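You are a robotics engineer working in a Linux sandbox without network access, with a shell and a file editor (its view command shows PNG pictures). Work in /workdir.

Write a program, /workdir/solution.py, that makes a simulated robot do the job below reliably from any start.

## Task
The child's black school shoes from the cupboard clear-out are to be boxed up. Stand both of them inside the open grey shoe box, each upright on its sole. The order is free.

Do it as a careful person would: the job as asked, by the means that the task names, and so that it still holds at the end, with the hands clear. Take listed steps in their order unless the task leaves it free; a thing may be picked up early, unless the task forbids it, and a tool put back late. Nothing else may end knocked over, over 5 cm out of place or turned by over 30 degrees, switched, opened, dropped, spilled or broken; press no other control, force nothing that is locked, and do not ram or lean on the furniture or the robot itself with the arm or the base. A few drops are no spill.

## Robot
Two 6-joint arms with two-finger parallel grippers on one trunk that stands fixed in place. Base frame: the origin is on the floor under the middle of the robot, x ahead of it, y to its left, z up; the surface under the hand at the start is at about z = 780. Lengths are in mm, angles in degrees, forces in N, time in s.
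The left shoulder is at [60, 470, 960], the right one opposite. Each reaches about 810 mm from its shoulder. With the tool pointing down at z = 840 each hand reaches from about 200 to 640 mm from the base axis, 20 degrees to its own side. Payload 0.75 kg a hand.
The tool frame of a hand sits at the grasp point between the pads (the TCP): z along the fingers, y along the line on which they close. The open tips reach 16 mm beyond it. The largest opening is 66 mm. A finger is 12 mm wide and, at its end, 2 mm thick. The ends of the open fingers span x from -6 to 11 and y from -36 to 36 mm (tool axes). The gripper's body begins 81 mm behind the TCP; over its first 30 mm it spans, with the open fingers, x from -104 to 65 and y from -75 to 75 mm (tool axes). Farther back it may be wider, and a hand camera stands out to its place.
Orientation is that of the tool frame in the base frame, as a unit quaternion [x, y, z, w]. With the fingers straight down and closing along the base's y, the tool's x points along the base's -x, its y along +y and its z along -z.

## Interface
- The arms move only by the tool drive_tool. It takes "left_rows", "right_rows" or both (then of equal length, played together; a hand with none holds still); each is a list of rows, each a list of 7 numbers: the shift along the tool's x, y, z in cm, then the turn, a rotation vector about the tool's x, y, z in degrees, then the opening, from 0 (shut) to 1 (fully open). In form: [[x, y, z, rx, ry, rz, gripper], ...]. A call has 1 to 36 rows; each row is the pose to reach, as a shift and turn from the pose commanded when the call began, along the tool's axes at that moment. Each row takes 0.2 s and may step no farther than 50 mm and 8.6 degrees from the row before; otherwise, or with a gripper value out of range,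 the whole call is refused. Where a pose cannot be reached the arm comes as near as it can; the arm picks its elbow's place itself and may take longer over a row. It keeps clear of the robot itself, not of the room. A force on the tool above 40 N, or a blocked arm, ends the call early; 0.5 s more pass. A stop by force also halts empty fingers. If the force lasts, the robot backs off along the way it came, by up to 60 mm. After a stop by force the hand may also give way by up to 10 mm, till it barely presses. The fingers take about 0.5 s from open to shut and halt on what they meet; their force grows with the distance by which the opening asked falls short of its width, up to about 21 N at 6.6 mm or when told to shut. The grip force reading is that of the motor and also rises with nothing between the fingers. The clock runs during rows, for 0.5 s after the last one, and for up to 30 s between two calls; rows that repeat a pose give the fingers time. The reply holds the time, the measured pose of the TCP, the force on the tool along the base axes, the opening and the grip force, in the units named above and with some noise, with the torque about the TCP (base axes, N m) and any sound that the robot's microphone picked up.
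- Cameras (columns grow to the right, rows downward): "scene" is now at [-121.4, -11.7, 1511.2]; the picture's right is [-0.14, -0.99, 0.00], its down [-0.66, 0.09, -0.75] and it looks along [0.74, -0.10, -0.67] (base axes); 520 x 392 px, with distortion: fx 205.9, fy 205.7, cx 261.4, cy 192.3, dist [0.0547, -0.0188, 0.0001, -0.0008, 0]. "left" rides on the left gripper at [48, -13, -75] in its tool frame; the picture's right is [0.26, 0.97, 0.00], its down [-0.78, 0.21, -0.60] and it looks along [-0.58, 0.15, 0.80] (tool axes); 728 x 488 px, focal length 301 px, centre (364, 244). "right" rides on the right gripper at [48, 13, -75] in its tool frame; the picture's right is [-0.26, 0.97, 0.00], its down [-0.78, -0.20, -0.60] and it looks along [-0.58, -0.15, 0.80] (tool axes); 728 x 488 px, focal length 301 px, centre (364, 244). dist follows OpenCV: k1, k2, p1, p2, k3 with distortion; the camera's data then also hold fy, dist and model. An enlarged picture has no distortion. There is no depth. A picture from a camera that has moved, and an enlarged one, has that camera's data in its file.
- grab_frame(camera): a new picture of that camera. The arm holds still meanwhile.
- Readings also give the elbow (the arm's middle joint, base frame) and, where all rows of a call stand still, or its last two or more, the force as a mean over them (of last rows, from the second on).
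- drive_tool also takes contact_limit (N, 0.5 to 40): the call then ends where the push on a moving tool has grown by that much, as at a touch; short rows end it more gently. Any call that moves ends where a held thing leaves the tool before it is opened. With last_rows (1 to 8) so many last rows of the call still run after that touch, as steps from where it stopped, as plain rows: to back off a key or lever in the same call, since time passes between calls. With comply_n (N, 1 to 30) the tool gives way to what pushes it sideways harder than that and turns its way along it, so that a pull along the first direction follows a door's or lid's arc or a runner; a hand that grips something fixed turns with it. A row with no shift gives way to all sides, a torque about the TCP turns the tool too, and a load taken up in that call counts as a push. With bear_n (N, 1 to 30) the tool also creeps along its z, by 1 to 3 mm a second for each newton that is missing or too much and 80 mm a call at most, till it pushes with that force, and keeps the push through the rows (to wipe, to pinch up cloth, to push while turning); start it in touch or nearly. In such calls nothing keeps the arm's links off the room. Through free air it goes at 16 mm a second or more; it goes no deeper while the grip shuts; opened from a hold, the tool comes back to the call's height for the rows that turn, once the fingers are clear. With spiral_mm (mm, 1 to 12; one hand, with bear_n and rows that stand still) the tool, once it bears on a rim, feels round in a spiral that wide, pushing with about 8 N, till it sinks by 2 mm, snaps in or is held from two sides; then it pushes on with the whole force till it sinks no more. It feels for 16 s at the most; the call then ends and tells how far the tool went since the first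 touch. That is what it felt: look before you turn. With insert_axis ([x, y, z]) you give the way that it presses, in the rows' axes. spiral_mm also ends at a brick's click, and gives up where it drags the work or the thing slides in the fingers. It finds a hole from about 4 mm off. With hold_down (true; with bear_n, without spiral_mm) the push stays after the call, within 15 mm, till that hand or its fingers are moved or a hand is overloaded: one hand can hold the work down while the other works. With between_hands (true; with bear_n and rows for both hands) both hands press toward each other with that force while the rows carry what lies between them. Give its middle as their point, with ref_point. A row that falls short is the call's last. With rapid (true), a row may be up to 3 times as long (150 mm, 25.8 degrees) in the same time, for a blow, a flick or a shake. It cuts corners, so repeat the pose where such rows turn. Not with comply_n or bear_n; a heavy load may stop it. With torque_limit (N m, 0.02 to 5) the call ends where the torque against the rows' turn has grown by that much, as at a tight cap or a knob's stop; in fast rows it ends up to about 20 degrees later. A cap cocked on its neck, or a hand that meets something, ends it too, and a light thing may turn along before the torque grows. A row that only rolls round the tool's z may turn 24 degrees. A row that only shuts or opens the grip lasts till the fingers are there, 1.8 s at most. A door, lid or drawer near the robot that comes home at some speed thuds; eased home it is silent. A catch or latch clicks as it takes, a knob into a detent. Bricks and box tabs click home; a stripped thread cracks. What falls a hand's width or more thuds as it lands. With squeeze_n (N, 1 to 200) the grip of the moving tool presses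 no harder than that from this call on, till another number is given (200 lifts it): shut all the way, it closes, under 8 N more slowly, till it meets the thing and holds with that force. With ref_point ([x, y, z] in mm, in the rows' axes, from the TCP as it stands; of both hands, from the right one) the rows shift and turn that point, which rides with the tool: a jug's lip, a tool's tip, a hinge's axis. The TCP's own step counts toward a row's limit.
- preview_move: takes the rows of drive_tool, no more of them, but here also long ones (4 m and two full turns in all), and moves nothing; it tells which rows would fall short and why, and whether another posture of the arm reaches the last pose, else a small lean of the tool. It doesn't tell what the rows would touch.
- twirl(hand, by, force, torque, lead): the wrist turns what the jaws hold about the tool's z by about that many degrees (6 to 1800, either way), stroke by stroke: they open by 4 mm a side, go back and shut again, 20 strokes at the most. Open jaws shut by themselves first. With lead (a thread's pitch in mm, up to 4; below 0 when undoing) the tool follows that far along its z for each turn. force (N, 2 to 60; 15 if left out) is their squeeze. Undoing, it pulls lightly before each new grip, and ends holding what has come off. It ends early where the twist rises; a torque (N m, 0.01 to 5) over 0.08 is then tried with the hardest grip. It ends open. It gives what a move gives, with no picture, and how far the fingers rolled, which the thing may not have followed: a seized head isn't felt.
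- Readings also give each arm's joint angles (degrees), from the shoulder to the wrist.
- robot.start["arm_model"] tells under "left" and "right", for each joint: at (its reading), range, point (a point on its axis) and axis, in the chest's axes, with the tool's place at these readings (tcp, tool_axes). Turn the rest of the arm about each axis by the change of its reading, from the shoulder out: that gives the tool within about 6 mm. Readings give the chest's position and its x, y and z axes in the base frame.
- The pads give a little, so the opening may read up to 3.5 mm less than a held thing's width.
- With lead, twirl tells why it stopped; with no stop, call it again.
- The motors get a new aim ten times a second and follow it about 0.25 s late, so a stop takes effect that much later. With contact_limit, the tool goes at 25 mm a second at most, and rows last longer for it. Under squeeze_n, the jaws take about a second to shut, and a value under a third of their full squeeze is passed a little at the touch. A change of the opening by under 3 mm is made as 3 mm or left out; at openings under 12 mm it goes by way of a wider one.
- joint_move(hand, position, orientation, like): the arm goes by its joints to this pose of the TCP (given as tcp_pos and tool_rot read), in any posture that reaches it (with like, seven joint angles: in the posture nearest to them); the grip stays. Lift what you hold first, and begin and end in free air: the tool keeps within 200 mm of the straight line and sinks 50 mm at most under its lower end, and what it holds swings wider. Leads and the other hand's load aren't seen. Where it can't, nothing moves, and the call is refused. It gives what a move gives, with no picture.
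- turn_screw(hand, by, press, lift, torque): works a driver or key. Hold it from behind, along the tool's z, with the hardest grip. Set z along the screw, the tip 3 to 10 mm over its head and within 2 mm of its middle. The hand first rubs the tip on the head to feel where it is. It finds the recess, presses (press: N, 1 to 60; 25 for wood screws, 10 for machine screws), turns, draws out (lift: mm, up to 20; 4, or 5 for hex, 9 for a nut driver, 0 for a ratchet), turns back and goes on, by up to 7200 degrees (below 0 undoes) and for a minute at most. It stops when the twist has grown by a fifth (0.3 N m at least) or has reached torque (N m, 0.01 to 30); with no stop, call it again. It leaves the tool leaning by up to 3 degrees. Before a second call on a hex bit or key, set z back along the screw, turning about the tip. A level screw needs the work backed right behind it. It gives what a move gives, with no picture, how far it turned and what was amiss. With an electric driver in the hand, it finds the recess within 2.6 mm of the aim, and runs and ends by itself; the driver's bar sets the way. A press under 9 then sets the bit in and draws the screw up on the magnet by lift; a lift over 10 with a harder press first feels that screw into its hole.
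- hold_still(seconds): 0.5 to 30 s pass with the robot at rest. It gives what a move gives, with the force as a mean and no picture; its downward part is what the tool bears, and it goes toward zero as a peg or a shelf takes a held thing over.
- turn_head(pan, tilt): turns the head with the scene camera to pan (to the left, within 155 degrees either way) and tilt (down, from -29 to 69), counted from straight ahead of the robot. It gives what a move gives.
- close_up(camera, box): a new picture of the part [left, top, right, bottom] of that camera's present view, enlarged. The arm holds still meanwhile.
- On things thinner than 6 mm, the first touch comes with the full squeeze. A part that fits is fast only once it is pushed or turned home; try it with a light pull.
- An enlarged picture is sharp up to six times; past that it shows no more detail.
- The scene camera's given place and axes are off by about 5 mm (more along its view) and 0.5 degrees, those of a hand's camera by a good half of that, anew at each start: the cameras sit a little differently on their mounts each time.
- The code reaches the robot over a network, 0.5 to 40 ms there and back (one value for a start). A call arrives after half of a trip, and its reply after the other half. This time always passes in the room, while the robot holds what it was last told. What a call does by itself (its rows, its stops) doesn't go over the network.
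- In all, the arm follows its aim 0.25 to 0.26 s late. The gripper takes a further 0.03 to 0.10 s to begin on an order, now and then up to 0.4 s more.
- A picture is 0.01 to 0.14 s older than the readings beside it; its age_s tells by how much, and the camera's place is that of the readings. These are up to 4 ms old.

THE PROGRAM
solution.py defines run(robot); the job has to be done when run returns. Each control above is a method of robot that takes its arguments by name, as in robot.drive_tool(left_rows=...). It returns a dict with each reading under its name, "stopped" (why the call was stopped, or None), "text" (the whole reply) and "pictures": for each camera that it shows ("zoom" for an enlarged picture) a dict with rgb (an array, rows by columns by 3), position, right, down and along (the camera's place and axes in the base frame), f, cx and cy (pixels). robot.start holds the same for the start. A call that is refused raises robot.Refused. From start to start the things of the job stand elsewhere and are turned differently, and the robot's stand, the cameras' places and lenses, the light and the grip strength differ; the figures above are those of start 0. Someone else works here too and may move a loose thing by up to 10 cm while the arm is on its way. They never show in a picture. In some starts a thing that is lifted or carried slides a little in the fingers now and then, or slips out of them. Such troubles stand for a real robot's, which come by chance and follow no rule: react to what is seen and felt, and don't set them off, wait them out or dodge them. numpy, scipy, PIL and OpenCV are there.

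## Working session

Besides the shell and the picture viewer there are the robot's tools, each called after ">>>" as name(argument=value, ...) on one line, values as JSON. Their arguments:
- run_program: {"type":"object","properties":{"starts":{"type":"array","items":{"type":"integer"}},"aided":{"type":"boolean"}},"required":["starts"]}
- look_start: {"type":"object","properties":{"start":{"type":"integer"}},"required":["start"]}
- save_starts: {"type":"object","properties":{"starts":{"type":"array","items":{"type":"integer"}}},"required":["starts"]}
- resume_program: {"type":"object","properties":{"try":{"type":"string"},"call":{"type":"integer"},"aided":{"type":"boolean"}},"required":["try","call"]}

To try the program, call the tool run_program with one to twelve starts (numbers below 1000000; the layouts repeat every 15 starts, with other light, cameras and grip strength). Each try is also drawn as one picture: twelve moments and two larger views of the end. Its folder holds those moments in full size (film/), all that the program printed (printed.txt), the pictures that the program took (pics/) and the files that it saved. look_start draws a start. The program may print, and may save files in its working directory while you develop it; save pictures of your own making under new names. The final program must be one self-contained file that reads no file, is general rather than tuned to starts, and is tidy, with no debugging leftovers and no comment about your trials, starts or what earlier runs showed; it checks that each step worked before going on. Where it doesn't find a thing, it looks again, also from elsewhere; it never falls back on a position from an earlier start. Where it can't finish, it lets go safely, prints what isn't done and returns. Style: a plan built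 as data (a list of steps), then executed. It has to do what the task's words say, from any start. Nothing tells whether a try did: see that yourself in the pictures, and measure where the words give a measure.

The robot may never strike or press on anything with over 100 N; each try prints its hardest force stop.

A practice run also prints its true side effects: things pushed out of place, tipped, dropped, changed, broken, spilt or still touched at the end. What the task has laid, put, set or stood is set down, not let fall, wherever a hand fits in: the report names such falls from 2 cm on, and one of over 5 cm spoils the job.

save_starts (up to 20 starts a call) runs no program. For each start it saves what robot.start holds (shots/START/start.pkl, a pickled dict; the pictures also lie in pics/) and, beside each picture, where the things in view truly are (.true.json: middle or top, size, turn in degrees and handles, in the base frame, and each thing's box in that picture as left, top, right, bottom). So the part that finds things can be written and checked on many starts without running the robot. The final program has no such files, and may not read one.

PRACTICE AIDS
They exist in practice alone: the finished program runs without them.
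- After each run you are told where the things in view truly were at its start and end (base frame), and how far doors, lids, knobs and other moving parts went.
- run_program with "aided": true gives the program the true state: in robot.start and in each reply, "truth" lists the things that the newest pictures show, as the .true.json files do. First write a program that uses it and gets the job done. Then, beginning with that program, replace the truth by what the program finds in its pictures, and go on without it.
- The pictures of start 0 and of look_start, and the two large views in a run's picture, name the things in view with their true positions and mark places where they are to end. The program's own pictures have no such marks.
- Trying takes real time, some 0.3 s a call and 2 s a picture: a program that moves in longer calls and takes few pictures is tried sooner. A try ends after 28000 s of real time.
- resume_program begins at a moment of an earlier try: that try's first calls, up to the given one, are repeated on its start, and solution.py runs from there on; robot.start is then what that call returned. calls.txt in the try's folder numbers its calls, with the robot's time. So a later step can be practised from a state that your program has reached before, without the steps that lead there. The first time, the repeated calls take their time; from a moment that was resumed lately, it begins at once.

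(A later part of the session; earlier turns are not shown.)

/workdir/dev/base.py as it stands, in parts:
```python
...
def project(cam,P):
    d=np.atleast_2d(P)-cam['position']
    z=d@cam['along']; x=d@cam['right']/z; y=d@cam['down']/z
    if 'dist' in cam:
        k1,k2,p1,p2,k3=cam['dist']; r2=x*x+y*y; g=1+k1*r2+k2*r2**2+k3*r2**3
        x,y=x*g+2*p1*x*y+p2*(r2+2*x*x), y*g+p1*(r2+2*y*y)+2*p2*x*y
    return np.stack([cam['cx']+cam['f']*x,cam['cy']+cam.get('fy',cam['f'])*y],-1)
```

View /workdir/dev/a.png

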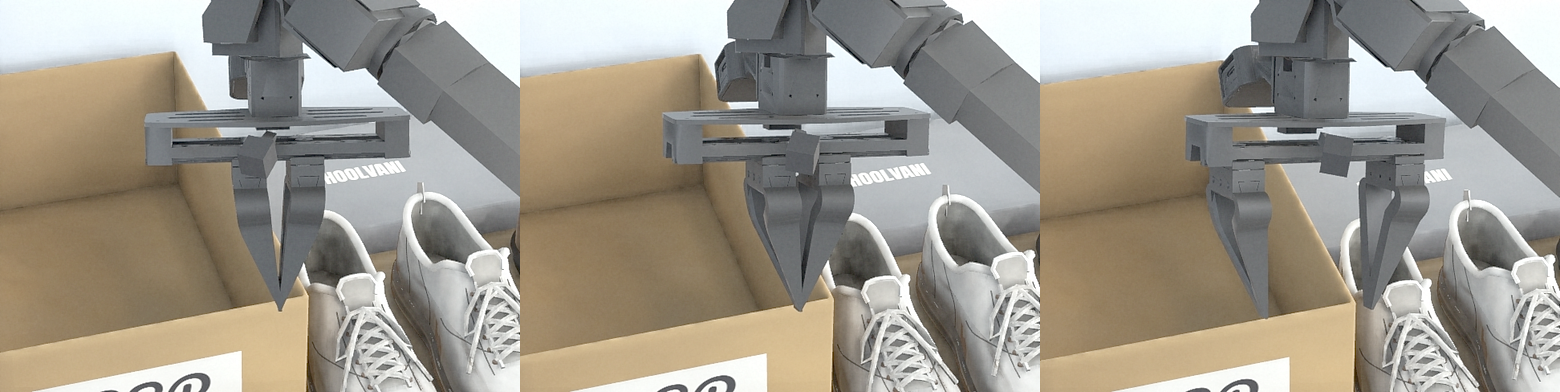

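```bash
cd /workdir; cat > dev/data.py <<'EOF'
import pickle,numpy as np,sys,cv2
sys.path.insert(0,'/workdir/dev')
from base import *
def gm(im,g=0.6): return (255*(im/255.)**g).astype(np.uint8)
def views():
    out=[]
    for s in range(1,13):
        L=pickle.load(open(f'/workdir/runs/003_start{s}/log.pkl','rb'))
        sh=[t for t in L[0][3]['truth'] if t['name']=='school shoe']
        k=0
        for n,tag,kw,r in L:
            if 'left_tcp_pos' in r: last=r
            if tag=='school shoe':
                t=sh[k];k+=1
                out.append(dict(s=s,kind='zoom',cam=r['pictures']['zoom'],t=t,side=1 if t['centre'][1]>0 else -1))
            if n=='grab_frame' and tag=='view':
                h=kw['camera']; t=sorted(sh,key=lambda t:-t['centre'][1])[h=='right']
                out.append(dict(s=s,kind=h,cam=r['pictures'][h],t=t,side=1 if t['centre'][1]>0 else -1,tcp=last[h+'_tcp_pos'],rot=last[h+'_tool_rot'],q=last[h+'_joint angles']))
    return out
EOF
cat > dev/t.py <<'EOF'
import sys; sys.path.insert(0,'dev')
from data import *
V=views()
Z=[v for v in V if v['kind']=='zoom']
# rough carving
xs=np.arange(-115,116,2.);ys=np.arange(-55,56,2.);zs=np.arange(-5,85,2.)
G=np.stack(np.meshgrid(xs,ys,zs,indexing='ij'),-1).reshape(-1,3)
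acc=np.zeros(len(G))
ms=[]
for v in Z:
    im=v['cam']['rgb'].astype(float); R=cv2.GaussianBlur(im[...,0],(0,0),1)
    t=v['t']; M=Rot.from_euler('z',t['yaw'],degrees=True).as_matrix()
    P=(G*[1,v['side'],1])@M.T+[t['centre'][0],t['centre'][1],780]
    uv=np.round(project(v['cam'],P)).astype(int); uv=np.clip(uv,0,[519,391])
    m=(R<0.45*np.median(R)).astype(np.uint8)
    cs,_=cv2.findContours(m,cv2.RETR_EXTERNAL,cv2.CHAIN_APPROX_NONE); m[:]=0
    c=max(cs,key=lambda c:cv2.pointPolygonTest(c,(260,196),True)); cv2.drawContours(m,[c],-1,1,-1)
    ms.append(cv2.resize(m*255,None,fx=.4,fy=.4))
    acc+=m[uv[:,1],uv[:,0]]
A=acc.reshape(len(xs),len(ys),len(zs))/len(Z)
ims=[]
for z in (1,5,11,21,31,41,51,61,67):
    k=np.argmin(abs(zs-z)); ims.append(cv2.resize((A[:,::-1,k].T**3*255).astype(np.uint8),None,fx=4,fy=4,interpolation=cv2.INTER_NEAREST))
a=np.vstack([np.hstack(ims[i:i+3]) for i in (0,3,6)])
b=np.vstack([np.hstack(ms[i:i+6]) for i in range(0,24,6)])
cv2.imwrite('dev/a.png',np.vstack([a,cv2.resize(b,(a.shape[1],b.shape[0]*a.shape[1]//b.shape[1]))]))
EOF
python3 dev/t.py
```

```text
(no output)
```

View /workdir/dev/a.png

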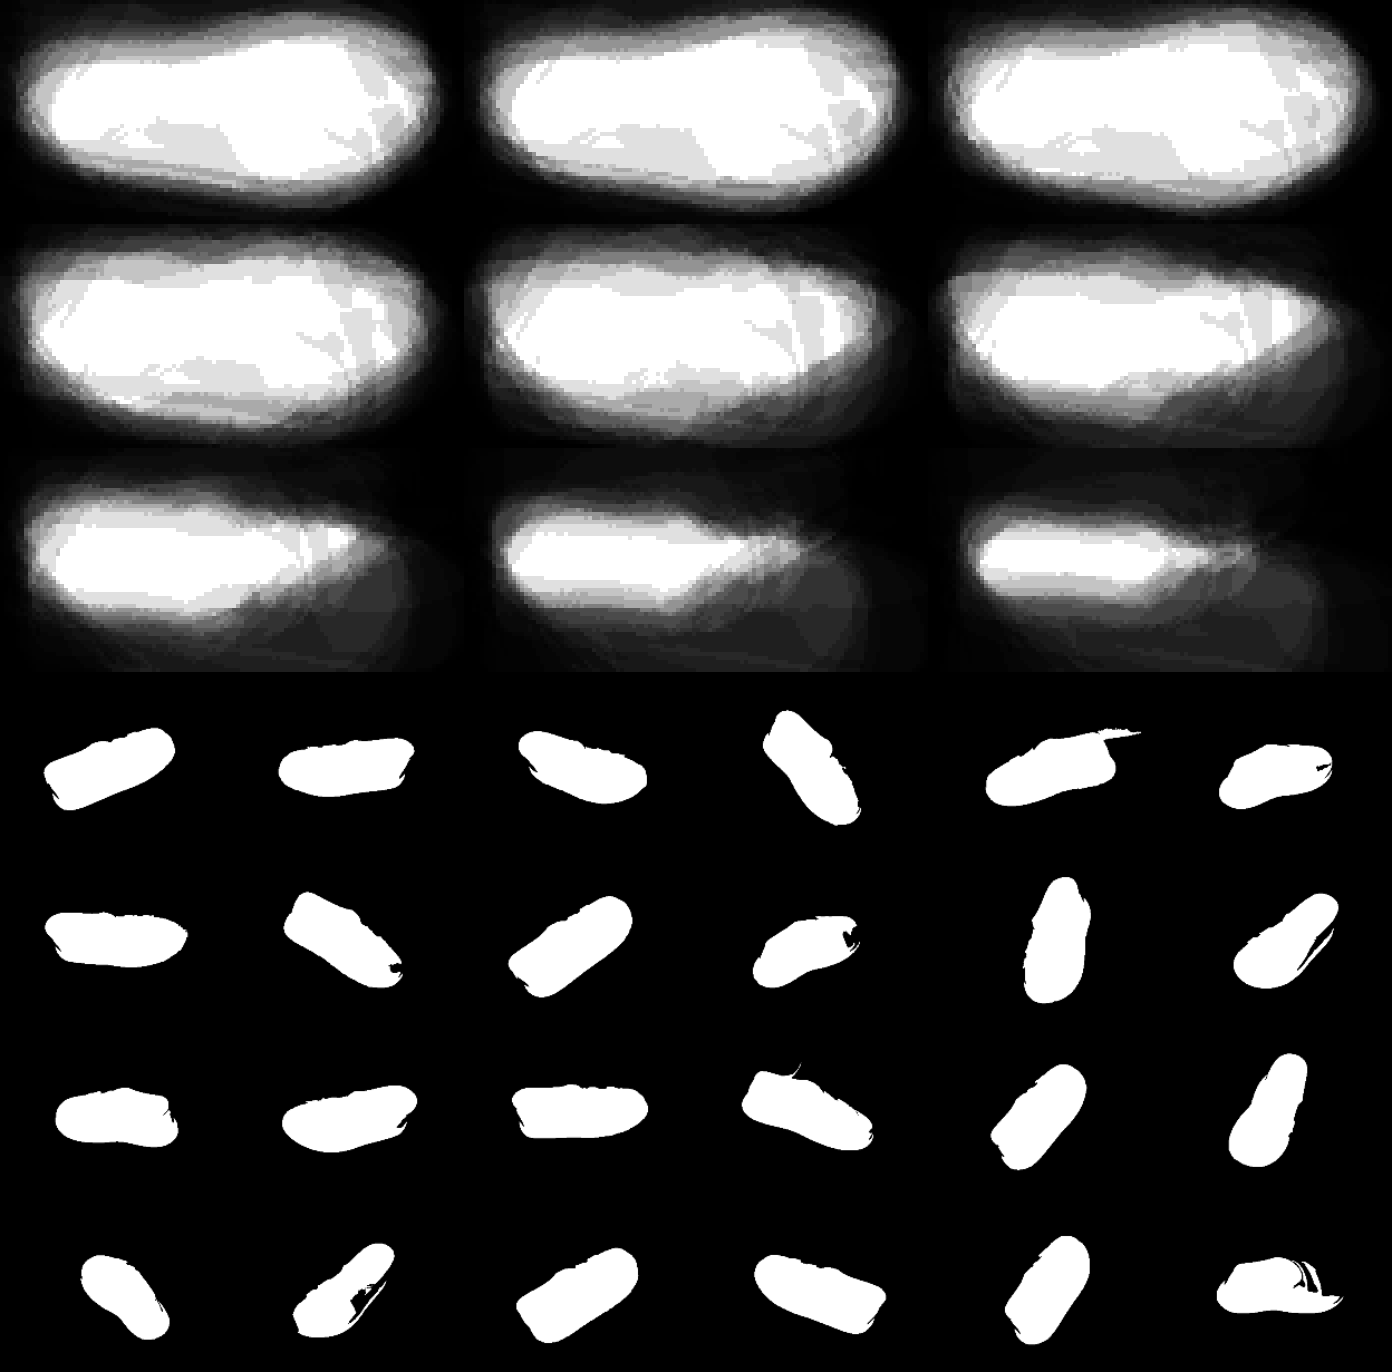

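```bash
cd /workdir; cat > dev/shape.py <<'EOF'
import sys; sys.path.insert(0,'/workdir/dev')
from data import *
from scipy.interpolate import CubicSpline
from scipy.spatial import cKDTree
from scipy.ndimage import gaussian_filter1d, map_coordinates
# columns: sole x,y | side x,y,z | shoulder x,y,z | collar x,y,z
T0=np.array([
[-103,0, -100,0,30, -98,0,50, -94,0,66],
[-94,22, -91,19,30, -90,16,50, -88,13,66],
[-70,31, -70,28,30, -70,24,50, -70,20,64],
[-40,29, -40,27,30, -42,26,50, -45,22,62],
[-10,30, -10,29,30, -14,27,50, -22,24,66],
[20,40, 18,36,28, 6,28,48, -12,20,64],
[55,43, 50,37,28, 26,23,48, -6,14,63],
[88,30, 80,25,28, 42,14,47, -3,7,63],
[103,0, 93,0,28, 50,0,46, -2,0,63],
[88,-27, 80,-22,28, 42,-14,47, -3,-7,63],
[55,-41, 50,-35,28, 26,-23,48, -6,-14,63],
[20,-42, 18,-37,28, 6,-28,48, -12,-20,64],
[-10,-38, -10,-34,30, -14,-29,50, -22,-24,66],
[-40,-35, -40,-32,30, -42,-28,50, -45,-22,62],
[-70,-31, -70,-28,30, -70,-24,50, -70,-20,64],
[-94,-22, -91,-19,30, -90,-16,50, -88,-13,66]],float)
EX0=np.array([11.,3.,3.5,0.])
def build(T,ex,side=1,M=96):
    hs,inset,r,spring=ex
    n=len(T); C=CubicSpline(np.arange(n+1),np.vstack([T,T[:1]]),bc_type='periodic')
    u=np.arange(M)*n/M; c=C(u); d=C(u,1)
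    def out(t): 
        o=np.stack([-t[:,1],t[:,0],0*u],1); return o/np.linalg.norm(o,axis=1,keepdims=True)
    S=np.c_[c[:,:2],spring*np.clip((c[:,0]-40)/63,0,1)**2]; up=np.array([0,0,1.])
    K=c[:,8:11]; ko=out(d[:,8:10])
    upper=CubicSpline([0,1,2,3],[S+hs*up-inset*out(d[:,:2]),c[:,2:5],c[:,5:8],K+ko*r*.6-up*r*.8],bc_type='natural')(np.linspace(0,3,13))
    tube=[K+r*(ko*np.cos(a)+up*np.sin(a)) for a in np.radians([0,45,90,135,180])]
    V=np.array([S,S+hs/2*up,S+hs*up,*upper,*tube,K])
    return V*[1,side,1]
def outline(uv,step=4):
    lo=uv.min((0,1))-4; g=np.round((uv-lo)*16).astype(np.int32)
    w,h=(uv.max((0,1))-lo+5).astype(int)
    m=np.zeros((h,w),np.uint8)
    cv2.polylines(m,list(g),True,1,1,8,4); cv2.polylines(m,list(np.ascontiguousarray(g.transpose(1,0,2))),False,1,1,8,4)
    c=max(cv2.findContours(m,cv2.RETR_EXTERNAL,cv2.CHAIN_APPROX_NONE)[0],key=len)[:,0]+lo
    t=gaussian_filter1d(c,4,axis=0,order=1,mode='wrap')[::step]; c=c[::step]
    t/=np.linalg.norm(t,axis=1,keepdims=True)+1e-9; n=np.stack([-t[:,1],t[:,0]],1)
    flat=uv.reshape(-1,2); _,near=cKDTree(flat).query(c,8)
    d=flat[near]-c[:,None]
    sc=(d*n[:,None]).sum(2)-0.15*abs((d*t[:,None]).sum(2))
    idx,first=np.unique(near[np.arange(len(c)),sc.argmax(1)],return_index=True)
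    return idx,n[first]
def search(F,ok,p,n,reach,sig):
    pad=int(3*sig)+1; s=np.arange(-reach-pad,reach+pad+.1,.5)
    q=p[:,None]+s[None,:,None]*n[:,None]
    prof=cv2.remap(F,q[...,0].astype(np.float32),q[...,1].astype(np.float32),cv2.INTER_LINEAR,borderMode=cv2.BORDER_REPLICATE)
    g=gaussian_filter1d(prof,sig*2,axis=1,order=1)*2*sig*2.5
    k=2*pad; g=g[:,k:-k]; s=s[k:-k]
    good=cv2.remap(ok,q[:,k:-k,0].astype(np.float32),q[:,k:-k,1].astype(np.float32),cv2.INTER_NEAREST).all(1)
    j=np.clip((g*(1-.3*(s/reach)**2)).argmax(1),1,len(s)-2); i=np.arange(len(p))
    a,b,c=g[i,j-1],g[i,j],g[i,j+1]
    off=s[j]+.5*np.clip(.5*(a-c)/np.minimum(a-2*b+c,-1e-9),-1,1)
    return off,np.clip((b-.12)/.4,0,1)*good
def pjac(cam,P,n):
    d=P-cam['position']; z=d@cam['along']; x=d@cam['right']/z; y=d@cam['down']/z
    return cam['f']/z[:,None]*(n[:,:1]*cam['right']+n[:,1:]*cam['down']-(n[:,0]*x+n[:,1]*y)[:,None]*cam['along'])
def prep(V):
    fm={}
    for h in ('left','right'):
        st=np.array([v['cam']['rgb'][...,0]/np.percentile(v['cam']['rgb'][...,0],90) for v in V if v['kind']==h])
        m=(np.percentile(st,80,axis=0)<.55).astype(np.uint8); m[:135]=0
        o=np.zeros_like(m)
        pl=[[(0,155),(256,144),(258,190),(100,488),(0,488)],[(442,225),(458,194),(728,315),(728,488),(490,488)]]
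        for p in pl:
            p=np.array(p); 
            if h=='right': p[:,0]=727-p[:,0]; p[:,1]-=5
            cv2.fillPoly(o,[p],1)
        fm[h]=1-cv2.dilate(o,np.ones((15,15),np.uint8))
    for v in V:
        v['F']=np.log(cv2.GaussianBlur(v['cam']['rgb'][...,0].astype(np.float32),(0,0),.7)+8)
        v['G']=np.log(cv2.GaussianBlur(v['cam']['rgb'].astype(np.float32).mean(2),(0,0),.7)+8)
        v['ok']=fm[v['kind']] if v['kind']!='zoom' else np.ones(v['F'].shape,np.uint8)
        t=v['t']; v['R0']=Rot.from_euler('z',t['yaw'],degrees=True).as_matrix(); v['p0']=np.array([*t['centre'][:2],780.])
        v['R']=v['R0'].copy(); v['p']=v['p0'].copy()
def measure(v,W,ex,reach,sig,inner=True):
    P=W@v['R'].T+v['p']; uv=project(v['cam'],P.reshape(-1,3)).reshape(*P.shape[:2],2)
    idx,n=outline(uv[:-1]); flat=uv.reshape(-1,2); Pf=P.reshape(-1,3)
    off,w=search(v['F'],v['ok'],flat[idx],n,reach,sig); kind=np.zeros(len(idx))
    if inner:
        k=uv[-1]; t=np.roll(k,-1,0)-np.roll(k,1,0); t/=np.linalg.norm(t,axis=1,keepdims=True); n2=np.stack([-t[:,1],t[:,0]],1)
        n2*=np.sign(((k-k.mean(0))*n2).sum())
        M=W.shape[1]; nr=W.shape[0]
        ring=nr-6+(uv[-6:-1]*n2).sum(2).argmin(0); i2=(ring*M+np.arange(M))[::2]; n2=n2[::2]
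        o2,w2=search(v['G'],v['ok'],flat[i2],n2,reach,sig)
        idx=np.r_[idx,i2];n=np.r_[n,n2];off=np.r_[off,o2];w=np.r_[w,w2];kind=np.r_[kind,np.ones(len(i2))]
    Jp=pjac(v['cam'],Pf[idx],n)
    J=np.c_[Jp,np.cross(Pf[idx]-v['p'],Jp)]
    return idx,n,off,w,Jp,J,flat,kind
def prior(v):
    st,sr=(4,.5) if v['kind']=='zoom' else (8,3.5)
    A=np.eye(6); a=v['p0']-v['cam']['position']; A[:3,3:]=-np.array([[0,-a[2],a[1]],[a[2],0,-a[0]],[-a[1],a[0],0]])
    C=A@np.diag([st**2]*3+[np.radians(sr)**2]*3)@A.T; C[5,5]+=np.radians(.3)**2
    return np.linalg.inv(C), np.r_[v['p0']-v['p'],Rot.from_matrix(v['R0']@v['R'].T).as_rotvec()]
def step(v,d): v['p']=v['p']+d[:3]; v['R']=Rot.from_rotvec(d[3:]).as_matrix()@v['R']
def fit(v,W,ex,sched):
    for reach,sig,inner in sched:
        idx,n,off,w,Jp,J,_,_=measure(v,W,ex,reach,sig,inner); Pi,e=prior(v); d=np.zeros(6); s=reach/3
        for it in range(5):
            r=off-J@d; ww=w/(1+(r/(s*(1.6-.3*it)))**2)/s**2/4
            d=np.linalg.solve((J.T*ww)@J+Pi,(J.T*ww)@off+Pi@e)
        step(v,d)
    return np.sqrt((np.minimum(r**2,9)*w).sum()/w.sum())
def draw(v,W,ex):
    idx,n,off,w,Jp,J,flat,k=measure(v,W,ex,4,1)
    im=gm(v['cam']['rgb'][:,:,::-1]).copy()
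    for p,ww in zip(flat[idx],w): cv2.circle(im,tuple(np.round(p*16).astype(int)),16,(0,255,0) if ww>.3 else (0,0,255),-1,8,4)
    c=np.clip(flat.mean(0),[190,150],np.array(im.shape[1::-1])-[190,150]).astype(int)
    return im[c[1]-150:c[1]+150,c[0]-190:c[0]+190]
if __name__=='__main__':
    V=views(); prep(V); T=T0.copy(); ex=EX0.copy()
    for v in V: fit(v,build(T,ex,v['side']),ex,[(30,4,0),(24,3,0),(16,3,0),(12,2,0)])
    for it,(reach,sig) in enumerate([(12,2),(10,2),(8,1.5),(8,1.5),(6,1.2),(6,1.2),(5,1),(4,1),(4,1),(4,1),(3,1),(3,1),(3,1),(3,1)]):
        th=np.r_[T.ravel(),ex]; f=lambda th:build(th[:-4].reshape(T.shape),th[-4:]).reshape(-1,3)
        W0=f(th); D=np.stack([(f(th+.1*e)-W0)/.1 for e in np.eye(len(th))],-1)
        H=np.zeros((len(th),)*2); b=np.zeros(len(th)); keep=[]; rs=[]
        for v in V:
            W=build(T,ex,v['side']); v['rms']=fit(v,W,ex,[(reach*2,sig*1.5,it>0),(reach,sig,it>0)])
            idx,n,off,w,Jp,J,_,_=measure(v,W,ex,reach,sig); s=reach/3
            ww=w/(1+(off/s)**2)/s**2/4
            Jm=np.einsum('ni,nik->nk',(Jp@v['R'])*[1,v['side'],1],D[idx]); Pi,e=prior(v)
            A=(J.T*ww)@J+Pi; B=(J.T*ww)@Jm; c=(J.T*ww)@off+Pi@e; Ai=np.linalg.inv(A)
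            H+=(Jm.T*ww)@Jm-B.T@Ai@B; b+=(Jm.T*ww)@off-B.T@Ai@c; keep.append((v,Ai,B,c)); rs.append(v['rms'])
        th0=np.r_[T0.ravel(),EX0]; lam=np.ones(len(th))/2.5**2
        d=np.linalg.solve(H+np.diag(lam+.1),b+lam*(th0-th))
        for v,Ai,B,c in keep: step(v,Ai@(c-B@d))
        th+=d; T=th[:-4].reshape(T.shape); ex=th[-4:]
        W=build(T,ex).reshape(-1,3); print(it,np.round(np.median(rs),2),np.round(max(rs),2),ex.round(1),W.min(0).round(1),W.max(0).round(1),flush=True)
    pickle.dump((T,ex,[(v['R'],v['p'],v['rms']) for v in V]),open('dev/shape.pkl','wb'))
    np.set_printoptions(suppress=True,linewidth=200); print(T.round(1))
    sel=V[0::5][:20]
    ims=[draw(v,build(T,ex,v['side']),ex) for v in sel]
    cv2.imwrite('dev/a.png',np.vstack([np.hstack(ims[i:i+4]) for i in range(0,20,4)]))
EOF
time python3 dev/shape.py
```

```text
0 2.02 2.79 [10.5  3.9  2.5  2.6] [-104.1  -43.4    0. ] [101.8  43.5  70.4]
1 1.96 2.4 [10.5  4.5  2.3  3.6] [-104.9  -43.3    0. ] [101.1  43.8  71.3]
2 1.63 2.15 [10.7  4.5  2.4  4.7] [-105.   -43.1    0. ] [100.8  43.9  71.5]
3 1.41 2.2 [10.5  4.7  2.7  5.6] [-105.  -43.    0.] [100.7  44.   71.6]
4 1.12 1.86 [10.1  5.1  3.2  6.4] [-104.9  -42.9    0. ] [100.8  44.   71.4]
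5 0.86 1.88 [9.9 5.3 3.4 6.7] [-104.8  -42.8    0. ] [100.9  44.   71.3]
6 0.75 1.13 [9.8 5.7 3.4 6.9] [-104.7  -42.8    0. ] [101.1  44.1  71.2]
7 0.74 1.1 [9.5 5.9 3.5 7.2] [-104.5  -42.9    0. ] [101.3  44.1  71. ]
8 0.71 1.13 [9.3 6.1 3.5 7.2] [-104.4  -42.9    0. ] [101.4  44.1  71. ]
9 0.71 1.09 [9.3 6.3 3.5 7.3] [-104.3  -42.9    0. ] [101.5  44.1  70.9]
10 0.66 1.03 [9.  6.5 3.5 7.4] [-104.2  -43.     0. ] [101.7  44.1  70.8]
11 0.66 1.06 [8.9 6.7 3.5 7.4] [-104.1  -43.     0. ] [101.8  44.1  70.8]
12 0.65 0.97 [8.9 6.7 3.5 7.4] [-104.  -43.    0.] [101.9  44.1  70.7]
13 0.66 1.04 [8.9 6.8 3.5 7.5] [-104.  -43.    0.] [101.9  44.1  70.7]
[[-104.    -0.7 -101.6    0.    30.1 -101.1    1.    50.6  -95.2   -0.3   67.2]
 [ -94.7   21.2  -90.9   18.4   30.1  -90.8   15.5   50.1  -88.8   15.1   66.5]
 [ -70.1   30.8  -70.2   28.4   30.   -69.8   24.    49.9  -71.4   23.8   61. ]
 [ -37.9   30.7  -40.    27.6   30.3  -42.1   26.3   50.1  -44.2   24.9   55.4]
 [ -13.1   31.8   -9.9   27.5   28.9  -14.1   25.5   49.7  -21.8   23.6   56.8]
 [  16.9   40.3   17.6   36.4   29.4    4.6   26.2   47.6  -14.6   23.4   59.2]
 [  57.2   43.8   49.5   39.3   28.5   25.4   24.8   49.5   -3.    18.2   60.6]
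 [  90.6   31.6   84.2   24.5   32.5   42.    14.8   47.2    3.5   12.9   60. ]
 [ 101.8    2.3   91.5   -0.8   34.1   51.3   -0.9   46.5    8.     3.8   59.6]
 [  85.8  -24.5   79.5  -19.8   29.8   42.1  -13.7   46.9    7.2   -9.7   59.8]
 [  54.   -39.6   49.5  -35.9   28.1   26.3  -25.    49.1   -0.7  -21.4   60.5]
 [  19.6  -42.7   17.5  -38.9   30.6    5.8  -29.    48.5  -11.5  -28.1   59.9]
 [ -11.4  -38.1  -10.6  -34.2   28.8  -14.4  -31.3   50.1  -19.3  -30.    57.6]
 [ -39.1  -34.5  -39.8  -33.2   30.5  -41.8  -28.1   50.1  -43.7  -27.9   55.2]
 [ -70.8  -30.7  -70.2  -27.5   29.8  -70.7  -24.3   50.   -73.5  -23.4   61.5]
 [ -93.5  -22.1  -90.5  -18.7   30.1  -90.5  -18.4   50.2  -89.1  -14.6   66.5]]
real	0m23.366s
user	0m38.786s
sys	0m0.997s
```

View /workdir/dev/a.png

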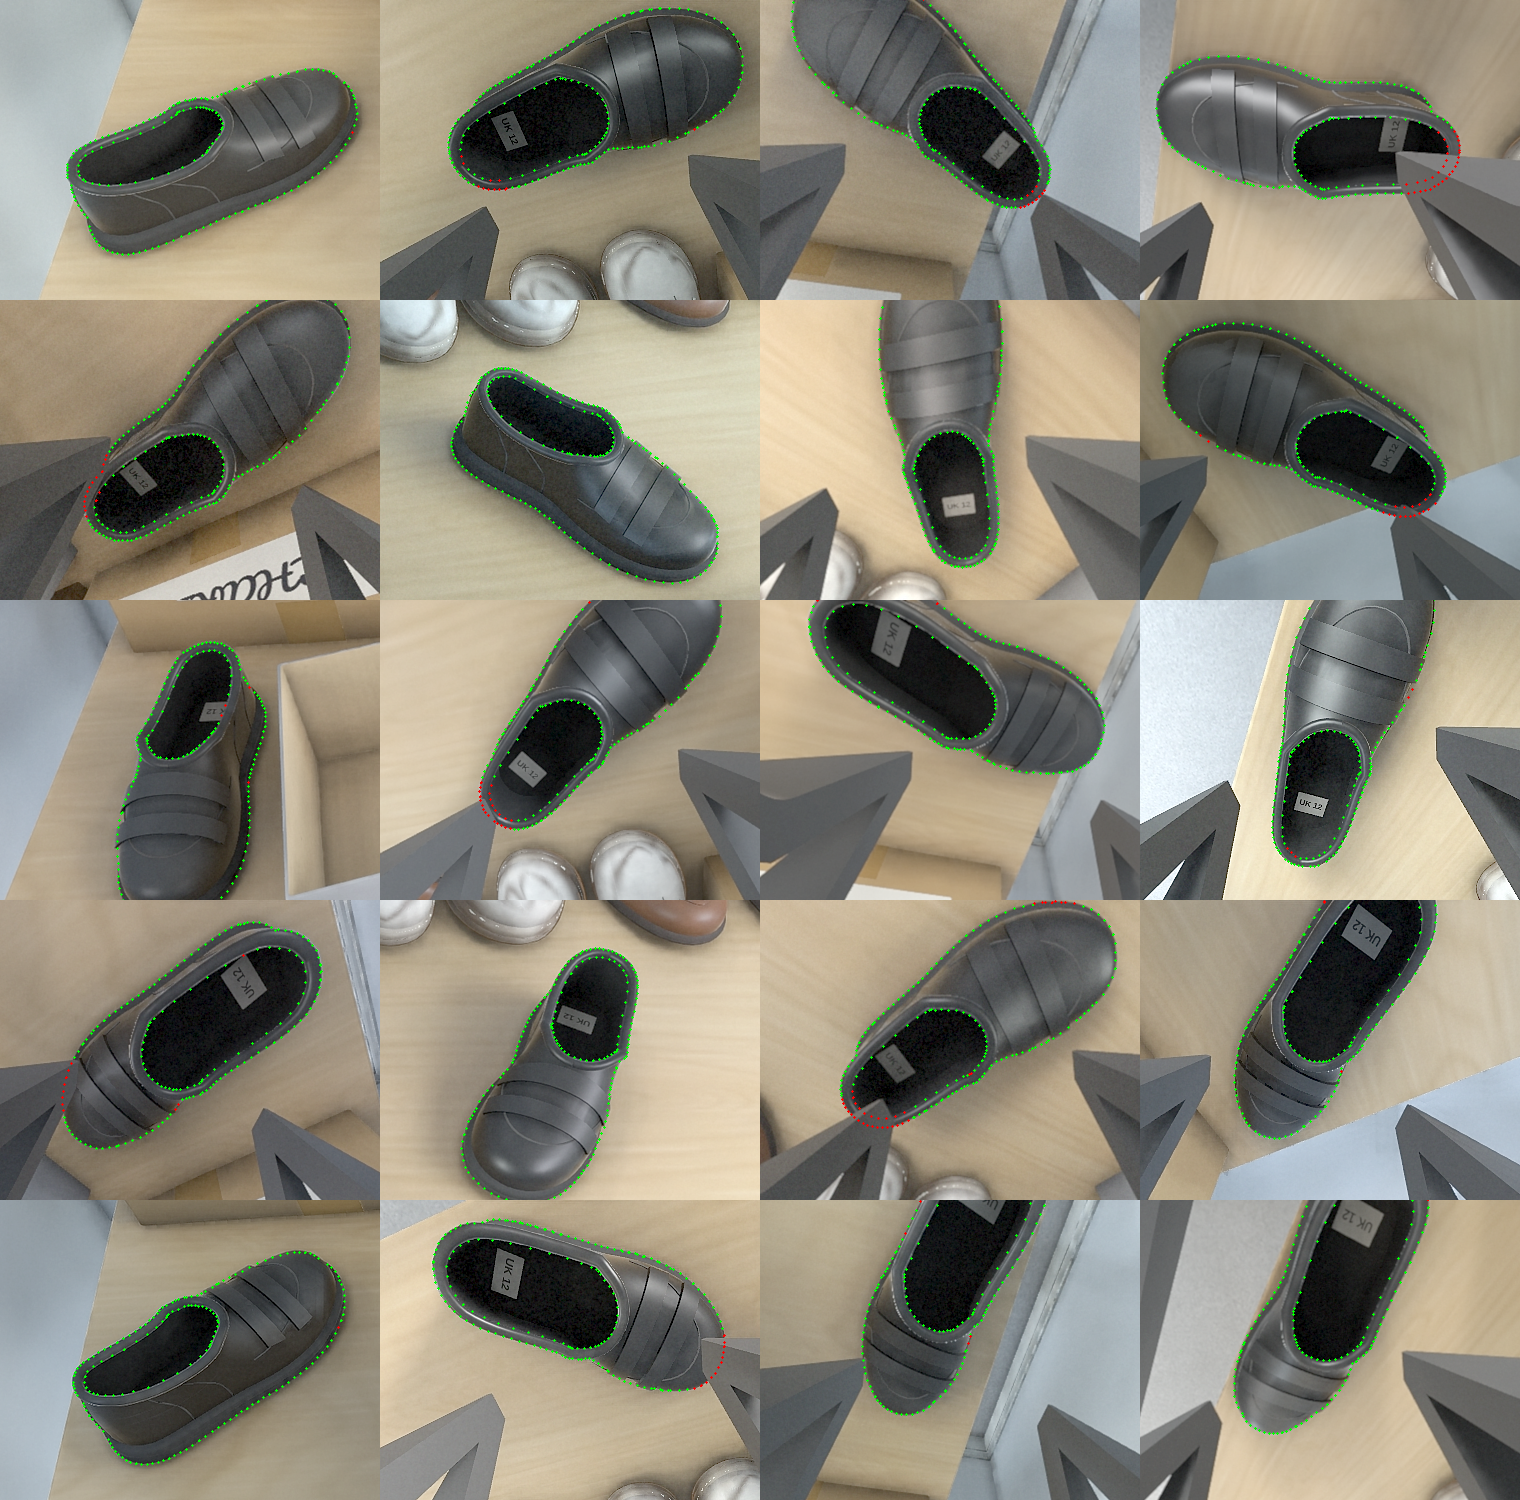

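```bash
cd /workdir; cat > dev/t.py <<'EOF'
import sys; sys.path.insert(0,'dev')
from shape import *
np.set_printoptions(suppress=True,linewidth=200,precision=1,floatmode='fixed')
V=views(); prep(V); T,ex,ps=pickle.load(open('dev/shape.pkl','rb'))
for v,(R,p,rms) in zip(V,ps):
    if v['s']>6: break
    E=v['R0']@R.T  # read->true
    f=lambda x:E@(x-p)+v['p0']
    if v['kind']=='zoom': print(v['s'],'zoom',p-v['p0'],Rot.from_matrix(E).as_rotvec(degrees=True)); continue
    tcp=np.array(v['tcp']); Q=Rot.from_quat(v['rot']).as_matrix()
    a=Rot.from_euler('z',v['q'][0]*(1 if v['kind']=='right' else -1),degrees=True).as_matrix()
    print(v['s'],v['kind'][0],'tcp err',f(tcp)-tcp,'arm axes',a.T@(f(tcp)-tcp),a.T@Rot.from_matrix(E).as_rotvec(degrees=True),np.round(v['q']).astype(int)[[0,1,3,5,6]])
EOF
python3 dev/t.py
```

```text
1 zoom [0.8 5.7 2.0] [-0.4 -0.1  0.2]
1 zoom [-2.0  7.3 -3.0] [-0.4 -0.1  0.0]
1 l tcp err [-3.6  2.8  1.3] arm axes [-4.4  0.9  1.3] [-2.7 -1.1  1.5] [27 10 95 75 27]
1 l tcp err [-2.3  0.4  1.7] arm axes [-2.2 -0.7  1.7] [-2.8 -1.0  1.1] [30 11 96 72 79]
1 l tcp err [-0.3  1.6  0.5] arm axes [-1.0  1.3  0.5] [-2.8 -1.1  2.5] [ 26  10 100  72 -24]
1 r tcp err [ 0.6 -1.5 -5.0] arm axes [ 0.1 -1.6 -5.0] [ 0.6 -1.0 -2.1] [17  9 96 75 17]
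1 r tcp err [ 0.8  1.1 -5.8] arm axes [ 1.1  0.8 -5.8] [ 0.6 -0.5 -2.7] [ 17   8 102  71 -32]
1 r tcp err [ 2.3 -1.5 -5.9] arm axes [ 1.6 -2.2 -5.9] [ 0.0 -0.5 -1.6] [ 20   8 100  72  70]
2 zoom [-3.8 -2.3 -5.6] [ 0.2 -0.3 -0.2]
2 zoom [-4.2 -1.4 -3.6] [-0.1 -0.2  0.4]
2 l tcp err [3.7 4.9 1.6] arm axes [0.6 6.1 1.6] [ 1.6 -0.8 -3.3] [31  8 98 75 31]
2 l tcp err [3.9 3.6 1.9] arm axes [1.2 5.2 1.9] [ 1.5 -0.2 -3.5] [34  9 99 72 84]
2 l tcp err [ 5.9 -0.5  0.5] arm axes [5.3 2.6 0.5] [ 1.7 -0.5 -3.3] [ 30   8 103  71 -19]
2 r tcp err [1.6 2.7 0.0] arm axes [1.8 2.5 0.0] [-0.4 -3.8 -3.5] [  5 -12 122  71   5]
2 r tcp err [1.8 2.8 0.1] arm axes [1.9 2.8 0.1] [ 0.2 -3.0 -3.2] [  2 -12 124  68 -48]
2 r tcp err [ 4.5  2.7 -0.2] arm axes [ 4.8  2.0 -0.2] [-0.5 -3.5 -3.3] [  8 -12 124  68  57]
3 zoom [-4.9 -1.7 -7.2] [ 0.1 -0.4  0.1]
3 zoom [-7.7 -3.6 -5.2] [-0.0 -0.4  0.5]
3 l tcp err [-1.9 -2.3  0.9] arm axes [-0.6 -2.9  0.9] [-2.5 -0.2  4.1] [29 40 46 93 28]
3 l tcp err [-0.9 -1.8  0.5] arm axes [ 0.1 -2.0  0.5] [-2.5 -0.2  4.4] [31 41 49 91 80]
3 l tcp err [-2.7 -1.4  1.7] arm axes [-1.7 -2.5  1.7] [-2.6 -0.4  4.5] [ 28  36  58  86 -21]
3 r tcp err [-1.6  6.2  4.1] arm axes [-2.4  6.0  4.1] [ 3.4 -1.0  4.7] [ -7  -4 113  72  -7]
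3 r tcp err [-2.8  2.9  4.7] arm axes [-3.2  2.5  4.7] [ 3.7 -1.1  4.4] [ -9  -4 115  68 -59]
3 r tcp err [0.5 7.0 3.9] arm axes [-0.1  7.0  3.9] [ 3.2 -1.3  4.5] [ -5  -4 116  69  45]
4 zoom [2.3 0.8 1.2] [-0.2  0.1  0.2]
4 zoom [ 3.1  2.3 -4.3] [-0.2  0.1  0.0]
4 l tcp err [ 3.1  4.5 -2.5] arm axes [-0.5  5.4 -2.5] [-0.6  0.5 -1.6] [40  8 99 74 40]
4 l tcp err [ 2.8  5.3 -3.0] arm axes [-1.5  5.8 -3.0] [-0.1  1.1 -1.6] [43  9 98 72 93]
4 l tcp err [ 3.1  2.1 -3.1] arm axes [ 1.1  3.5 -3.1] [-0.9  0.9 -1.3] [ 40   7 103  71 -10]
4 r tcp err [ 1.8 -2.8 -0.9] arm axes [ 1.3 -3.0 -0.9] [-2.2  1.1 -2.0] [  9 -17 126  71  10]
4 r tcp err [ 1.3 -1.1 -1.4] arm axes [ 1.2 -1.2 -1.4] [-2.0  1.6 -1.9] [  7 -16 128  69 -43]
4 r tcp err [ 3.8 -4.4 -2.1] arm axes [ 2.6 -5.1 -2.1] [-1.9  1.4 -1.8] [ 13 -17 129  69  63]
5 zoom [-3.5  9.1  1.5] [-0.4 -0.2  0.0]
5 zoom [-7.5  8.5 -2.9] [-0.5 -0.2  0.7]
5 l tcp err [ 0.3  6.6 -1.4] arm axes [-2.9  6.0 -1.4] [2.5 0.6 1.0] [ 28   3 105  72  28]
5 l tcp err [ 0.9  4.6 -1.3] arm axes [-1.8  4.3 -1.3] [2.2 0.9 0.9] [ 33   4 105  70  83]
5 l tcp err [ 2.6  6.2 -1.4] arm axes [-0.7  6.7 -1.4] [2.4 0.6 0.9] [ 28   3 108  70 -22]
5 r tcp err [ 1.3  1.9 -7.7] arm axes [ 1.8  1.5 -7.7] [-0.3  1.5 -2.0] [ 16 -21 129  72  17]
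5 r tcp err [-0.9  4.5 -7.7] arm axes [ 0.2  4.6 -7.7] [-0.4  1.6 -1.9] [ 15 -21 132  70 -35]
5 r tcp err [ 1.2 -1.6 -8.3] arm axes [ 0.5 -1.9 -8.3] [-0.1  1.2 -2.0] [ 21 -21 132  69  71]
6 zoom [  1.6 -15.1  -3.3] [ 0.4 -0.2  1.0]
6 zoom [ -7.8 -15.3   2.1] [ 0.6 -0.2  0.7]
6 l tcp err [ 1.9  1.4 -3.2] arm axes [ 1.3  2.0 -3.2] [0.4 0.3 0.2] [ 21   5 102  73  21]
6 l tcp err [ 0.9  1.1 -3.4] arm axes [ 0.4  1.4 -3.4] [0.2 0.2 0.1] [ 25   6 102  71  75]
6 l tcp err [ 3.1 -1.2 -4.3] arm axes [ 3.4 -0.1 -4.3] [0.7 0.0 0.4] [ 21   6 106  70 -29]
6 r tcp err [ 1.2 -0.5 -0.6] arm axes [ 0.8 -0.9 -0.6] [ 0.9 -1.0  2.0] [ 26   4 104  73  26]
6 r tcp err [ 1.8  1.4 -0.3] arm axes [ 2.2  0.5 -0.3] [ 0.8 -0.7  1.8] [ 25   3 109  69 -25]
6 r tcp err [2.0 0.4 0.5] arm axes [ 1.9 -0.6  0.5] [ 0.8 -0.4  1.9] [ 29   3 107  70  78]
```

```bash
cd /workdir; cat > dev/t.py <<'EOF'
import sys; sys.path.insert(0,'dev')
from data import *
np.set_printoptions(suppress=True,linewidth=200,precision=1,floatmode='fixed')
for s in (1,3,8):
    L=pickle.load(open(f'runs/003_start{s}/log.pkl','rb'))
    cmd={h:(np.array(L[0][3][h+'_tcp_pos']),Rot.from_quat(L[0][3][h+'_tool_rot']).as_matrix()) for h in ('left','right')}
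    for n,tag,kw,r in L:
        if n!='drive_tool': continue
        h='left' if 'left_rows' in kw else 'right'; row=np.array(kw[h+'_rows'][-1]); p,R=cmd[h]
        cmd[h]=p2,R2=p+R@row[:3]*10,R@Rot.from_rotvec(row[3:6],degrees=True).as_matrix()
        print(s,h[0],tag,'move',p2-p,'lag',r[h+'_tcp_pos']-p2,Rot.from_matrix(Rot.from_quat(r[h+'_tool_rot']).as_matrix()@R2.T).as_rotvec(degrees=True),r[h+'_wrist_force'])
EOF
python3 dev/t.py
```

```text
1 l park move [-162.0  334.6  122.1] lag [ 2.2 -0.4 -2.9] [-0.8  0.1 -0.1] [6.5, 1.2, 1.5]
1 r park move [-201.5 -395.2   66.4] lag [-2.9  1.1 -4.1] [ 0.8 -0.5  0.2] [-5.4, 4.9, -8.9]
1 l view move [ 190.6 -191.2 -114.9] lag [-4.8  3.9  4.2] [-0.7  0.3  0.2] [-12.3, 7.0, -2.3]
1 l view move [ -6.6 -19.8 -14.6] lag [0.8 0.7 5.5] [-0.9 -0.6 -0.2] [3.2, -1.7, 6.3]
1 l view move [-5.8 33.6 -0.4] lag [-0.2 -1.4 -6.6] [-0.1  1.0  0.2] [15.0, -8.3, 0.6]
1 l park move [-179.7  179.3  133.6] lag [ 0.9 -0.8 -5.2] [-0.9  0.6 -0.5] [2.8, -0.2, -6.2]
1 r view move [ 237.3  271.5 -117.4] lag [-1.1 -4.1  4.1] [ 0.7  0.1 -0.0] [-12.4, -4.7, -1.2]
1 r view move [-13.8 -11.0 -10.7] lag [ 0.2  1.4 -7.4] [-0.1  1.2 -0.3] [15.8, 5.7, -0.6]
1 r view move [-1.6 25.3 11.4] lag [ -1.5  -0.6 -10.1] [-0.1  1.6  0.3] [4.9, 1.1, -7.2]
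1 r park move [-225.0 -284.4  121.0] lag [-2.5  2.1 -5.1] [ 1.4 -0.2 -0.1] [-1.6, 0.8, -7.7]
3 l park move [-119.6  425.6  113.3] lag [-0.6  1.0 -4.7] [-1.1  0.2 -0.1] [6.5, 0.1, -0.7]
3 r park move [-280.8 -323.5  122.8] lag [ 0.5  2.2 -7.8] [1.1 0.0 0.1] [-1.1, 1.5, -9.7]
3 l view move [ 304.9 -269.2 -115.2] lag [-1.1  3.2  3.8] [-0.8 -0.1 -0.0] [-20.4, 12.6, -6.6]
3 l view move [-12.7 -17.1 -13.8] lag [1.3 1.5 0.6] [-0.5  0.4 -0.1] [11.5, -5.2, 5.9]
3 l view move [-2.4 32.2  3.7] lag [ -1.4  -1.6 -13.7] [0.3 1.5 0.4] [16.7, -10.5, -0.4]
3 l park move [-290.4  258.3  130.1] lag [ 1.0  1.1 -0.4] [-1.1 -0.3 -0.1] [9.4, -1.3, 5.1]
3 r view move [ 182.5  108.6 -113.5] lag [-5.4 -0.6  2.2] [ 0.7 -0.2 -0.2] [-12.4, 0.1, -3.1]
3 r view move [ -6.9 -12.5 -13.5] lag [1.8 1.8 5.0] [ 0.2 -1.0 -0.1] [2.9, 0.5, 6.4]
3 r view move [-7.2 28.5 -3.0] lag [ 2.4 -0.5 -1.1] [0.6 0.1 0.0] [8.5, -2.3, 0.9]
3 r park move [-170.9 -122.4  132.2] lag [ 2.4  0.0 -9.0] [ 1.8  0.2 -0.3] [1.4, -1.7, -9.5]
8 l park move [-103.2  360.1   90.5] lag [ 2.9  1.3 -2.7] [-0.8  0.2 -0.0] [9.0, -0.5, 2.3]
8 r park move [-177.7 -441.5  117.3] lag [-2.1  3.2 -3.8] [ 1.3 -0.3  0.2] [-5.0, 5.7, -9.2]
8 l view move [ 255.1 -167.7 -114.8] lag [-3.0  1.5  3.0] [-0.7  0.2 -0.1] [-17.5, 6.6, -5.1]
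8 l view move [ -6.9 -16.0 -13.4] lag [0.9 0.6 6.8] [-0.8 -0.4 -0.1] [0.6, -0.1, 4.5]
8 l view move [-4.0 31.5 -3.2] lag [  0.0  -1.8 -10.1] [-0.0  1.6  0.4] [19.3, -7.4, 1.0]
8 l park move [-247.0  155.6  134.6] lag [ 4.8  0.6 -1.1] [-0.8 -0.1 -0.2] [9.9, 0.1, 6.9]
8 r view move [ 265.2  199.6 -119.5] lag [-4.1 -0.2  1.0] [1.0 0.6 0.1] [-14.0, -1.4, -2.9]
8 r view move [ -9.9 -11.8  -6.6] lag [ 0.6  1.0 -8.9] [ 0.6  1.3 -0.0] [18.9, 2.2, 1.7]
8 r view move [-5.0 29.7  9.4] lag [-0.3 -0.1 -9.9] [0.5 1.4 0.5] [12.2, 1.4, -2.4]
8 r park move [-254.8 -214.2  122.2] lag [  0.1  -2.9 -11.1] [ 2.3  0.4 -0.1] [2.2, -1.7, -9.5]
```

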